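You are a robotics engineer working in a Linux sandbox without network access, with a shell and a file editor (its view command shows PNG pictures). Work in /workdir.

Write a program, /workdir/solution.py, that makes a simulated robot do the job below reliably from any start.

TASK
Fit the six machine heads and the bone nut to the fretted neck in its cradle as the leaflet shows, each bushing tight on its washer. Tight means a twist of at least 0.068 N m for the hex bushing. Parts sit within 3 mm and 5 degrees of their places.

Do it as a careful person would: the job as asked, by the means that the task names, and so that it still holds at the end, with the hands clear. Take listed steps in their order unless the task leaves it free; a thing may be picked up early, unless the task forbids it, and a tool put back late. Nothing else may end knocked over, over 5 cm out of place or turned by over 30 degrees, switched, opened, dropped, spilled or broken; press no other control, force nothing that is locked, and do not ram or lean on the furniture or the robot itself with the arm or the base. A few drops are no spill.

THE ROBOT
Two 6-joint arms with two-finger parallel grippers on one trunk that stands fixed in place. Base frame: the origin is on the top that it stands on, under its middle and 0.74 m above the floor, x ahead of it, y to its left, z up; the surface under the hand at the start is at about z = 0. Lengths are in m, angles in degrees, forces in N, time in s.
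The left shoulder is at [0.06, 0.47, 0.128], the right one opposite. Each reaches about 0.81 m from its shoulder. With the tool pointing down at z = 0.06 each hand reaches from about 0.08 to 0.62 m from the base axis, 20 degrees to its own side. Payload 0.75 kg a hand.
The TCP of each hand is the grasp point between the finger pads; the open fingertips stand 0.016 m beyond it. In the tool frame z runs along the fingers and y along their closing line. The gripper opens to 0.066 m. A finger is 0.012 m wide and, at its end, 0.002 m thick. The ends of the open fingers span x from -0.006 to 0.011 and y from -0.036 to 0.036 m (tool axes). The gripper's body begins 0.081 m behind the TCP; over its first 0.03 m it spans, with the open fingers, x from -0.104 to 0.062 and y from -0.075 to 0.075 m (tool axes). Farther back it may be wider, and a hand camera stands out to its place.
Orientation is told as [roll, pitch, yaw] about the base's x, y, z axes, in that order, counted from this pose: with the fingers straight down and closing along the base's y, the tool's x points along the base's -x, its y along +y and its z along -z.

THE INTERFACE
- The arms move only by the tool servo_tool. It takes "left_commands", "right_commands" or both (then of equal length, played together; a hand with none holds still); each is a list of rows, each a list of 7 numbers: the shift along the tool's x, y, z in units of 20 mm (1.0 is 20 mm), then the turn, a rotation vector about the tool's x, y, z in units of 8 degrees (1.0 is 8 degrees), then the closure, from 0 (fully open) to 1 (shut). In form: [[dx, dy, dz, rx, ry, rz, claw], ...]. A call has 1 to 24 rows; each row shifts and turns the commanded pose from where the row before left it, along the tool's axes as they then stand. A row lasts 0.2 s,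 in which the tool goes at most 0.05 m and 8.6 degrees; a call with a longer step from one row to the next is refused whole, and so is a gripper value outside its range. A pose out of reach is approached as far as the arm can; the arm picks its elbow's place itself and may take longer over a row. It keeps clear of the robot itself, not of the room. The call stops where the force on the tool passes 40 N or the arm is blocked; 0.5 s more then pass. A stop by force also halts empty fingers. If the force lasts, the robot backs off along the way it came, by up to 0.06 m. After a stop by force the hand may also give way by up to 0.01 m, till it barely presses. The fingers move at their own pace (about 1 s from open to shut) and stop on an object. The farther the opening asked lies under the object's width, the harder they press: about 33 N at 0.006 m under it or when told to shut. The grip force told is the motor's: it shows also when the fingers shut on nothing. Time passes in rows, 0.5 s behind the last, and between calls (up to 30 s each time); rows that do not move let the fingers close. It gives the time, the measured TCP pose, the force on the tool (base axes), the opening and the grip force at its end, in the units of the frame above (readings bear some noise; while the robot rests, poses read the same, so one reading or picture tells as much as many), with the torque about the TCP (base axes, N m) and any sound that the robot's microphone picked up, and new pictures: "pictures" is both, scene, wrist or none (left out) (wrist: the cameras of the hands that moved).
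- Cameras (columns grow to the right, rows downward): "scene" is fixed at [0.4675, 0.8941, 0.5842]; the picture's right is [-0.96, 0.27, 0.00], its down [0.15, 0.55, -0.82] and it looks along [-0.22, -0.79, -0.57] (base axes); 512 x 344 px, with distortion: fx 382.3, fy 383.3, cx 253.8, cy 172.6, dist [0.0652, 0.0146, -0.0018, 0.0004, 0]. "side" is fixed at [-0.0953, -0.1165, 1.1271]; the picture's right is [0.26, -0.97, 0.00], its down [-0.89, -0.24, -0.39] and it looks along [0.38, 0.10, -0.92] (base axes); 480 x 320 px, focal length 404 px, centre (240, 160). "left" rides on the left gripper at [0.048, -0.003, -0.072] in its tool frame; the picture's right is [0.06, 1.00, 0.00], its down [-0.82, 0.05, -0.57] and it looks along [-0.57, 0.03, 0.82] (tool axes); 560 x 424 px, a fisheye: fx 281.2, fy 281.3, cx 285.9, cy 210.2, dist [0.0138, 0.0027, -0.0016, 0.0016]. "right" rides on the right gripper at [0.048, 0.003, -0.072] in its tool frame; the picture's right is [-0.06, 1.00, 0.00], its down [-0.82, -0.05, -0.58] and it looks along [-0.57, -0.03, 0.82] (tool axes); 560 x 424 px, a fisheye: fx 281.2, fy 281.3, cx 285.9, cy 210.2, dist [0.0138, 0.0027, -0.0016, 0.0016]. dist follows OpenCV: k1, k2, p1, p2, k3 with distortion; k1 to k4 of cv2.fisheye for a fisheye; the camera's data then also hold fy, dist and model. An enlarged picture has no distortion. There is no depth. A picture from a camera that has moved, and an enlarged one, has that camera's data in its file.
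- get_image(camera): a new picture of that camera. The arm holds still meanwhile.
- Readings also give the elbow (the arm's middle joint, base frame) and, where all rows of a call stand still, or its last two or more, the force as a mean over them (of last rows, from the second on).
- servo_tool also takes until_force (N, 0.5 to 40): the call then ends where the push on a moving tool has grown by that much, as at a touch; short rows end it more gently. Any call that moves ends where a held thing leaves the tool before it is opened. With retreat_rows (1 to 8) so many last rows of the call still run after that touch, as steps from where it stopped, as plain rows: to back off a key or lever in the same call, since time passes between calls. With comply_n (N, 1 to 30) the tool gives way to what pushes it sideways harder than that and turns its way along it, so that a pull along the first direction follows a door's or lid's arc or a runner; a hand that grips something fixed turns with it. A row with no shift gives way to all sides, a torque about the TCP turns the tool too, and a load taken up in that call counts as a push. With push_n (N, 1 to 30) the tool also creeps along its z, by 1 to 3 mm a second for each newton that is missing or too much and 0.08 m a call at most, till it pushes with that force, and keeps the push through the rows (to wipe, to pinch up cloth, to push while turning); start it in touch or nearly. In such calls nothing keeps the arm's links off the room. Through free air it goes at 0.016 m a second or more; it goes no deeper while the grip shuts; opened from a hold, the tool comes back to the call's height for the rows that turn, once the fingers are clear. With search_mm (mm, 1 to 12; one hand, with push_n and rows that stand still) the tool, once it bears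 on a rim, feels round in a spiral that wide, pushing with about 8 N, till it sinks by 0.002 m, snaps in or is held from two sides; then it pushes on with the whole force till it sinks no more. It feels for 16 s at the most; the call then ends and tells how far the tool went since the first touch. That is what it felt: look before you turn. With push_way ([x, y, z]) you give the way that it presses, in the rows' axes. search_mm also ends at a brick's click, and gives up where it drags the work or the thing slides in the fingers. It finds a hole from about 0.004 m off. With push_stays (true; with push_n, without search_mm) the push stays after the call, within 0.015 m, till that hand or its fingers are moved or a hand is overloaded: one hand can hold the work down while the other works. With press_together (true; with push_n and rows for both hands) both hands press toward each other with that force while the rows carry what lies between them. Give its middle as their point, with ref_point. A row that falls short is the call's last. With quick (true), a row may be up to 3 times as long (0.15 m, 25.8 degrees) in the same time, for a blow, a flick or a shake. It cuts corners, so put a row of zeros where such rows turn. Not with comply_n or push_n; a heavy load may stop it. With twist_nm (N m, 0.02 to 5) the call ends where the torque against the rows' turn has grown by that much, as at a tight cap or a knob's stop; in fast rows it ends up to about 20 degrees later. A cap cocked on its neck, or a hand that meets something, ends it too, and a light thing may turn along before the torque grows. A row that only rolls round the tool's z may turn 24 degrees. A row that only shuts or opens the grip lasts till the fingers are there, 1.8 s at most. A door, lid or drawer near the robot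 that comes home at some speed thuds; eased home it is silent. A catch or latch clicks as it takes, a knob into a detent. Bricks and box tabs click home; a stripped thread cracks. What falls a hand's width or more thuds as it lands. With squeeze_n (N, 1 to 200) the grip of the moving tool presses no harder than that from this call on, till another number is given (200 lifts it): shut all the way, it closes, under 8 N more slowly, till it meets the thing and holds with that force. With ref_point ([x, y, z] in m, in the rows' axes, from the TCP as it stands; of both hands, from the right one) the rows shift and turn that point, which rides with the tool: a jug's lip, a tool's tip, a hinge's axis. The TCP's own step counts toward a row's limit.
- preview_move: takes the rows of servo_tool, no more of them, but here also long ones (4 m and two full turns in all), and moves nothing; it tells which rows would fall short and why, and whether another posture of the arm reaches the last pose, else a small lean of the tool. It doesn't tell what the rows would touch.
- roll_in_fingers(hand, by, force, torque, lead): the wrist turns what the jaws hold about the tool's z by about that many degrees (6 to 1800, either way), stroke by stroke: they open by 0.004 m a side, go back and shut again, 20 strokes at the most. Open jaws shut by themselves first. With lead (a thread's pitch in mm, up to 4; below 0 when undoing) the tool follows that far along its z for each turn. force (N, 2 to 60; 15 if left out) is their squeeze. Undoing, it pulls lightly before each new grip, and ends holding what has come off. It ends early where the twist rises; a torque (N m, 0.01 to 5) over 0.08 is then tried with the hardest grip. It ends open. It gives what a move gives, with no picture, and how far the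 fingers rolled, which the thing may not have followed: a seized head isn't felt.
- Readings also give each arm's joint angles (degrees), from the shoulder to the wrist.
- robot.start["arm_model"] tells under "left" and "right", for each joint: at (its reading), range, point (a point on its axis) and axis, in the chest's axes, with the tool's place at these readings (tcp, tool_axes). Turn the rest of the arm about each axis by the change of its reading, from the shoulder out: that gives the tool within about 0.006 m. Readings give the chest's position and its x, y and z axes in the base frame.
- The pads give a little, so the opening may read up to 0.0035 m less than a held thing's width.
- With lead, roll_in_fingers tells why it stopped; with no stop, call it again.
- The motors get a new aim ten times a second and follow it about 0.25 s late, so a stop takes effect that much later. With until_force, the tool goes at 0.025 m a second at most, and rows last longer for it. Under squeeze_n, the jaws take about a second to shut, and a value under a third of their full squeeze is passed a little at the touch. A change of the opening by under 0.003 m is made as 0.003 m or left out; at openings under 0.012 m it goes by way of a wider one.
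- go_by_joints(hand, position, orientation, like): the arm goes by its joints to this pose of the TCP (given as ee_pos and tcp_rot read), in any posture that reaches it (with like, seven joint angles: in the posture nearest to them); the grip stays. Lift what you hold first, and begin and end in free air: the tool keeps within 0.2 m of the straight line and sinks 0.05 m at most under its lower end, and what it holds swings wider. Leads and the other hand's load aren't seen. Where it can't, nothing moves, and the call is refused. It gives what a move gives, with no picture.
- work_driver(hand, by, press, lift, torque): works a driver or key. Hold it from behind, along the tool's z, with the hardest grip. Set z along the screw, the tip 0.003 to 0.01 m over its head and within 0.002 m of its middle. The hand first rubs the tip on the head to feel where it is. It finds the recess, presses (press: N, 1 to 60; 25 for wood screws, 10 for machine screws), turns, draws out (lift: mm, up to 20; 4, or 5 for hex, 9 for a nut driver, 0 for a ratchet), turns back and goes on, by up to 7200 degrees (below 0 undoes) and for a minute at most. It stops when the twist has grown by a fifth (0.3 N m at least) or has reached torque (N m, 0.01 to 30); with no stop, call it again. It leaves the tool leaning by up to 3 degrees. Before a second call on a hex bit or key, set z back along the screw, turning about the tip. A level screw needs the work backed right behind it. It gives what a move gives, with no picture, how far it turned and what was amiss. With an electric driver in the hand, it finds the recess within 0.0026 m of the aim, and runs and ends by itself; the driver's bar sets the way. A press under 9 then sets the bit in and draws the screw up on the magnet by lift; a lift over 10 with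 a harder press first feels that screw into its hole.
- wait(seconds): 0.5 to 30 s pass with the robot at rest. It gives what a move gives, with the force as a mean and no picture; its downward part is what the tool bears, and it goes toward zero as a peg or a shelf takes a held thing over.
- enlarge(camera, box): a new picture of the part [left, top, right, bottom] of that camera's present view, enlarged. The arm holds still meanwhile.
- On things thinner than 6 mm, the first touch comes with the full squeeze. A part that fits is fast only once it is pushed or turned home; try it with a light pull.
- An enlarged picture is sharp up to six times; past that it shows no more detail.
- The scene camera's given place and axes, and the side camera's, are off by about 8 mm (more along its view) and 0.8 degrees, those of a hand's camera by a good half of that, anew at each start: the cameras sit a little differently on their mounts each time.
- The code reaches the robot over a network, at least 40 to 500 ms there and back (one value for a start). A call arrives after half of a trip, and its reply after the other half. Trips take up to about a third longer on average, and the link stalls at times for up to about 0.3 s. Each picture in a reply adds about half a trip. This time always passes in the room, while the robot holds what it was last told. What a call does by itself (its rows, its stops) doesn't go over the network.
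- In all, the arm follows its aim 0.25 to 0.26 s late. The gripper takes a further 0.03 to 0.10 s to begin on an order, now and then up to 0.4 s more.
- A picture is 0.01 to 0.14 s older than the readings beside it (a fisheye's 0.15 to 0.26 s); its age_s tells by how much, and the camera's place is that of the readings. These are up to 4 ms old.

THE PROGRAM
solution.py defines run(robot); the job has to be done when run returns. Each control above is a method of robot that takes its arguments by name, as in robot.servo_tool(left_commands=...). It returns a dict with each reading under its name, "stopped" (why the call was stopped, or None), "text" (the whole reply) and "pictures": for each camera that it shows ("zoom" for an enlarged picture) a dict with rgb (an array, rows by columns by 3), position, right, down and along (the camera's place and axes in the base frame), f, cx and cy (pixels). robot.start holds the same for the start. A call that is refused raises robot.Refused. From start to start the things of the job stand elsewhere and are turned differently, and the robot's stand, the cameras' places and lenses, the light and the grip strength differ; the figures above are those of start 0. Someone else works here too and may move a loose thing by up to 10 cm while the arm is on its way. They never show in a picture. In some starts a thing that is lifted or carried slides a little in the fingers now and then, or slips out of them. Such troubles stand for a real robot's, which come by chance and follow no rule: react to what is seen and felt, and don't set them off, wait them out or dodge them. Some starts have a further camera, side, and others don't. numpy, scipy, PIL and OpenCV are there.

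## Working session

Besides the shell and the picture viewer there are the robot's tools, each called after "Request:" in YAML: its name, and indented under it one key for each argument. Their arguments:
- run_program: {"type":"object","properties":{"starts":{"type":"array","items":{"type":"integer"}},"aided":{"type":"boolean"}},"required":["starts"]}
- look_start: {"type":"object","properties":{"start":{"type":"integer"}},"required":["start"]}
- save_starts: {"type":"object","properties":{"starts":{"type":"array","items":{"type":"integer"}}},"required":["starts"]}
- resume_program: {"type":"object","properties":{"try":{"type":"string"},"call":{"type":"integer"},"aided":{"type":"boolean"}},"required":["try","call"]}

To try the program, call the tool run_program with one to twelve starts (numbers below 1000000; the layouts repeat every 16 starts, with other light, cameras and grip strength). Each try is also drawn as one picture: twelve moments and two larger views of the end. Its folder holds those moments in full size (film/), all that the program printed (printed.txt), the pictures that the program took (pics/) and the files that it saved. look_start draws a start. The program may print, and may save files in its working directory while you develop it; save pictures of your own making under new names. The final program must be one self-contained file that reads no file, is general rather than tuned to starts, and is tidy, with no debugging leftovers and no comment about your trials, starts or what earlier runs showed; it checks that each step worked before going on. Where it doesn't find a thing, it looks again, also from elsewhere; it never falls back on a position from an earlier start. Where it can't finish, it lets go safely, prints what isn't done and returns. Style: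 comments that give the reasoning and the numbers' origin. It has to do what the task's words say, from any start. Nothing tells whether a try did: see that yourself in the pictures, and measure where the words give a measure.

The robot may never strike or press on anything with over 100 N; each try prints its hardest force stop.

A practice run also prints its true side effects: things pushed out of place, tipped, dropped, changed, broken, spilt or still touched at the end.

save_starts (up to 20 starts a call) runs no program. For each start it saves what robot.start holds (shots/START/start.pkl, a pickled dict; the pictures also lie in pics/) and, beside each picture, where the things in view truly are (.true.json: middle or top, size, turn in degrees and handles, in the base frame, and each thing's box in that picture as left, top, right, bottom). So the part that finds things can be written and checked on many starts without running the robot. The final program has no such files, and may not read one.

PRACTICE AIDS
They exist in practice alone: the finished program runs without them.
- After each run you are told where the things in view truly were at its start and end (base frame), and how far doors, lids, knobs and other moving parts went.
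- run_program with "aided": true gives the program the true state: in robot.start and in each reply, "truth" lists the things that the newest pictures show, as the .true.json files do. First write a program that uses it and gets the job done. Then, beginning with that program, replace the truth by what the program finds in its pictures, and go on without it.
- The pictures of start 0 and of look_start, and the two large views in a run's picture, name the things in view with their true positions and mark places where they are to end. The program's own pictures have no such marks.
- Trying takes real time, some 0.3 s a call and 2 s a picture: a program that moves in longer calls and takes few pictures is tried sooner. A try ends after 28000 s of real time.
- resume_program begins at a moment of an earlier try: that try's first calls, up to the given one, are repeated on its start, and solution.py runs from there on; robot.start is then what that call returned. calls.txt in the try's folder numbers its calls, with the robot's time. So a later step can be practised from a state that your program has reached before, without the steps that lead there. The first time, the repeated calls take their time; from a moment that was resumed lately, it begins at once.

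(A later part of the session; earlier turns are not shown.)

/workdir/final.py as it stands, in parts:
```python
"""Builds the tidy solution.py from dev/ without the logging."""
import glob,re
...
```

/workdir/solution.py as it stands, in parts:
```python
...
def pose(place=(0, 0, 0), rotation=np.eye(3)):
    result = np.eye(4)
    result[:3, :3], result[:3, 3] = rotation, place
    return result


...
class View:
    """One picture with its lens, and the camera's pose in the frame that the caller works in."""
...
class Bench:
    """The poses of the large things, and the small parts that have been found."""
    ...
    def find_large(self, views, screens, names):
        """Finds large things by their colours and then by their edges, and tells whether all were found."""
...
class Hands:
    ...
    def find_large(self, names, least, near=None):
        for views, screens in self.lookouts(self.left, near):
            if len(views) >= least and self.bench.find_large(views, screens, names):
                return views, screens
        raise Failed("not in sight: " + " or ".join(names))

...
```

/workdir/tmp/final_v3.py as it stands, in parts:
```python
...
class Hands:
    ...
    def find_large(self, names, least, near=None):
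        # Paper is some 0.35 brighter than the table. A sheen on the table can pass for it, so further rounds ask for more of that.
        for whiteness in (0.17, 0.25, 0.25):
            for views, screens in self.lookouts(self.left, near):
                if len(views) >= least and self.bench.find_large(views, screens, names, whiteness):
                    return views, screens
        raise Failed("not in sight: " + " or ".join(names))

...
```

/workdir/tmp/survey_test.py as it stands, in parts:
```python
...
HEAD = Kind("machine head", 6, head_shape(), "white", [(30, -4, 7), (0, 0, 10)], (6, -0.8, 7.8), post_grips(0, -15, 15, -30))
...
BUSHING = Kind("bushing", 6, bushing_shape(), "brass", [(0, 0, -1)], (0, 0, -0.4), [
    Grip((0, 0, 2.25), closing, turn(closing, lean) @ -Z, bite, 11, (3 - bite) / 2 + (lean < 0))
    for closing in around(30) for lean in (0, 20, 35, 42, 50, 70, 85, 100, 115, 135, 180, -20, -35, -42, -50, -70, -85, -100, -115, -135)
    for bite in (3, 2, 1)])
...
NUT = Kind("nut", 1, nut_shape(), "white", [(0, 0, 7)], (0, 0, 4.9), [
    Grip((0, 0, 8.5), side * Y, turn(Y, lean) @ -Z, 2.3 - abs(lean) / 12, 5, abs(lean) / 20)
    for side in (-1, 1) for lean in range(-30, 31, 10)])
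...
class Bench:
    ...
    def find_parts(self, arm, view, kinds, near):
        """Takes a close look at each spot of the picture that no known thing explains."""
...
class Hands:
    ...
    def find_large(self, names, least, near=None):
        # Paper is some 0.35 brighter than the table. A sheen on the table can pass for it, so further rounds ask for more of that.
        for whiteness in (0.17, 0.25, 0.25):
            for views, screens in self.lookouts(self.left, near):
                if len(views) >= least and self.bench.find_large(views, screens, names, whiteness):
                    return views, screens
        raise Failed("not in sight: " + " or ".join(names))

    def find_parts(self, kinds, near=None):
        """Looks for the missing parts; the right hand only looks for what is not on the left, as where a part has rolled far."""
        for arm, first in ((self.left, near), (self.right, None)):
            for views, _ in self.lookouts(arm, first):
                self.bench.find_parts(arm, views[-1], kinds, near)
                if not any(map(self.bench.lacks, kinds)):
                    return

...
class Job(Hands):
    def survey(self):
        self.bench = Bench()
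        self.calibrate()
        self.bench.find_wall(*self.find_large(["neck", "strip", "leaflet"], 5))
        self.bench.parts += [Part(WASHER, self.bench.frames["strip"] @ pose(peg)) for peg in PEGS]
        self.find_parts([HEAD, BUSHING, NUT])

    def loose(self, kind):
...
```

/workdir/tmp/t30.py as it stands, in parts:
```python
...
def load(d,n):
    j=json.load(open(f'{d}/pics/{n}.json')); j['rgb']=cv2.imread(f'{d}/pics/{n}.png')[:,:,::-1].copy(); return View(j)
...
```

```bash
cd /workdir && python3 - <<'EOF'
s=open('tmp/survey_test.py').read()
def rep(a,b):
    global s
    assert s.count(a)==1,a
    s=s.replace(a,b)
rep("        for whiteness in (0.17, 0.25, 0.25):\n","        self.rounds = 1\n        for whiteness in (0.25, 0.25):\n")
rep("        self.find_parts([HEAD, BUSHING, NUT])\n","        print('wall', self.bench.frames['wall'][:3,3])\n")
open('solution.py','w').write(s)
EOF
python3 -m py_compile solution.py
```

```text
(no output)
```

Request:
resume_program:
  try: "044_start223"
  call: 1

```text
start 223: the program ran to its end; ended at 111 s after 57 calls; force stops 0; side effects: none; picture: runs/047_start223/film.png
truly, at the start (base frame, m): fretted maple neck middle [0.358, -0.188, 0.014], turned -90.0 degrees; slotted bone nut middle [0.588, 0.231, 0.005], turned 21.0 degrees; machine head middle [0.298, 0.408, 0.02], turned 32.0 degrees; dished washer middle [0.407, 0.405, 0.018], turned -90.0 degrees; machine head middle [0.199, 0.242, 0.02], turned 156.0 degrees; dished washer middle [0.407, 0.371, 0.018], turned -90.0 degrees; machine head middle [0.342, 0.47, 0.02], turned 86.0 degrees; dished washer middle [0.407, 0.337, 0.018], turned -90.0 degrees; machine head middle [0.298, 0.331, 0.02], turned 160.0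 degrees; dished washer middle [0.407, 0.303, 0.018], turned -90.0 degrees; machine head middle [0.581, 0.292, 0.02], turned 132.0 degrees; dished washer middle [0.407, 0.269, 0.018], turned -90.0 degrees; machine head middle [0.136, 0.356, 0.02], turned -127.0 degrees; dished washer middle [0.407, 0.235, 0.018], turned -90.0 degrees; hex bushing middle [0.602, 0.372, 0.005], turned -13.0 degrees; hex bushing middle [0.152, 0.122, 0.005], turned 141.0 degrees
truly, at the end (base frame, m): fretted maple neck middle [0.358, -0.188, 0.014], turned -90.0 degrees; slotted bone nut middle [0.588, 0.231, 0.005], turned 21.0 degrees; machine head middle [0.298, 0.408, 0.02], turned 32.0 degrees; dished washer middle [0.407, 0.405, 0.018], turned -90.0 degrees; machine head middle [0.199, 0.242, 0.02], turned 156.0 degrees; dished washer middle [0.407, 0.371, 0.018], turned -90.0 degrees; machine head middle [0.342, 0.47, 0.02], turned 86.0 degrees; dished washer middle [0.407, 0.337, 0.018], turned -90.0 degrees; machine head middle [0.298, 0.331, 0.02], turned 160.0 degrees; dished washer middle [0.407, 0.303, 0.018], turned -90.0 degrees; machine head middle [0.581, 0.292, 0.02], turned 132.0 degrees; dished washer middle [0.407, 0.269, 0.018], turned -90.0 degrees; machine head middle [0.136, 0.356, 0.02], turned -127.0 degrees; dished washer middle [0.407, 0.235, 0.018], turned -90.0 degrees; hex bushing middle [0.602, 0.372, 0.005], turned -13.0 degrees; hex bushing middle [0.152, 0.122, 0.005], turned 141.0 degrees
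1 None nest 0.32 [700. 272.] 0.28 [693. 272.]
1 None nest 0.62 [252.  92.] 0.94 [249.  92.]
5 0.25 neck 0.86 [364.  52.] 0.93 [364.  59.]
5 0.25 strip 0.93 [428. 320.] 0.98 [429. 323.]
5 0.25 leaflet 1.0 [484. 176.] 0.99 [484. 179.]
wall [ 6.77091506e+02  1.50441731e+02 -5.46906786e-02]
SURVEY ONLY [('washer', [410.0, 238.0]), ('washer', [410.0, 272.0]), ('washer', [409.0, 306.0]), ('washer', [409.0, 340.0]), ('washer', [408.0, 374.0]), ('washer', [408.0, 408.0])]
```

```bash
cd /workdir && cp tmp/final_v2.py solution.py
```

```text
(no output)
```

```bash
cd /workdir && python3 - <<'EOF'
s=open('tmp/final_v3.py').read()
a="        # Paper is some 0.35 brighter than the table. A sheen on the table can pass for it, so further rounds ask for more of that.\n"
b="        # Paper is some 0.35 brighter than the table. A sheen on the table can reach half of that, so further rounds ask for more.\n"
assert s.count(a)==1
open('tmp/final_v3.py','w').write(s.replace(a,b))
EOF
cp tmp/final_v3.py solution.py && python3 -m py_compile solution.py && diff runs/044_start208/solution.py solution.py; grep -n "find_large(\|paper_corner(" solution.py; grep -n "print(\|open(\|Proxy\|truth" solution.py
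timeout 60 python3 - <<'EOF'
import json, glob, numpy as np
from PIL import Image
import solution as S
views=[]
for f in sorted(glob.glob('runs/044_start223/pics/0[5-9]*_left.png'))[:5]:
    d=json.load(open(f[:-4]+'.json')); d['rgb']=np.array(Image.open(f).convert('RGB')); views.append(S.View(d))
b=S.Bench(); b.frames['nest']=S.pose([247,96,0]); b.frames['neck']=S.pose([358,40,0]); b.frames['strip']=S.pose([425,318,0])
print(b.find_large(views[:1],[[]],['leaflet'],0.25), b.find_large(views[1:2],[[]],['nest']), {k:v[:3,3].round(0) for k,v in b.frames.items()})
EOF
```

```text
935c935
<     def paper_corner(self, relief):
---
>     def paper_corner(self, relief, whiteness):
937c937
<         white = (self.hues[..., 0] > 0.17) & (self.hues[..., 1] < 0.25) & (relief.under(self.points) == 0)
---
>         white = (self.hues[..., 0] > whiteness) & (self.hues[..., 1] < 0.25) & (relief.under(self.points) == 0)
1230c1230
<     def find_large(self, views, screens, names):
---
>     def find_large(self, views, screens, names, whiteness=None):
1235c1235
<                 score, frame = overview.paper_corner(Relief(self.solids(), margin=6))
---
>                 score, frame = overview.paper_corner(Relief(self.solids(), margin=6), whiteness)
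1456,1458c1456,1460
<         for views, screens in self.lookouts(self.left, near):
<             if len(views) >= least and self.bench.find_large(views, screens, names):
<                 return views, screens
---
>         # Paper is some 0.35 brighter than the table. A sheen on the table can reach half of that, so further rounds ask for more.
>         for whiteness in (0.17, 0.25, 0.25):
>             for views, screens in self.lookouts(self.left, near):
>                 if len(views) >= least and self.bench.find_large(views, screens, names, whiteness):
>                     return views, screens
935:    def paper_corner(self, relief, whiteness):
1230:    def find_large(self, views, screens, names, whiteness=None):
1235:                score, frame = overview.paper_corner(Relief(self.solids(), margin=6), whiteness)
1455:    def find_large(self, names, least, near=None):
1459:                if len(views) >= least and self.bench.find_large(views, screens, names, whiteness):
1475:        self.find_large(["strip"], 3, before[:3, 3])
1491:        if not any(self.bench.find_large(views[-1:], screens[-1:], ["nest"]) for views, screens in self.lookouts(self.left)):
1688:        self.bench.find_wall(*self.find_large(["neck", "strip", "leaflet"], 5))
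1792:            self.find_large(["neck"], 3, before[:3, 3])
2032:                print("Setback: %s." % mishap)
2061:            print("Not done: %s. Reason: %s." % (", ".join(name for name, _ in steps[k:]), reason))
2064:        print("The machine heads, washers, bushings and the nut are fitted.")
2068:        print("The hands are not parked: %s." % reason)
False True {'nest': array([241.,  91.,  32.]), 'neck': array([358.,  40.,   0.]), 'strip': array([425., 318.,   0.])}
```

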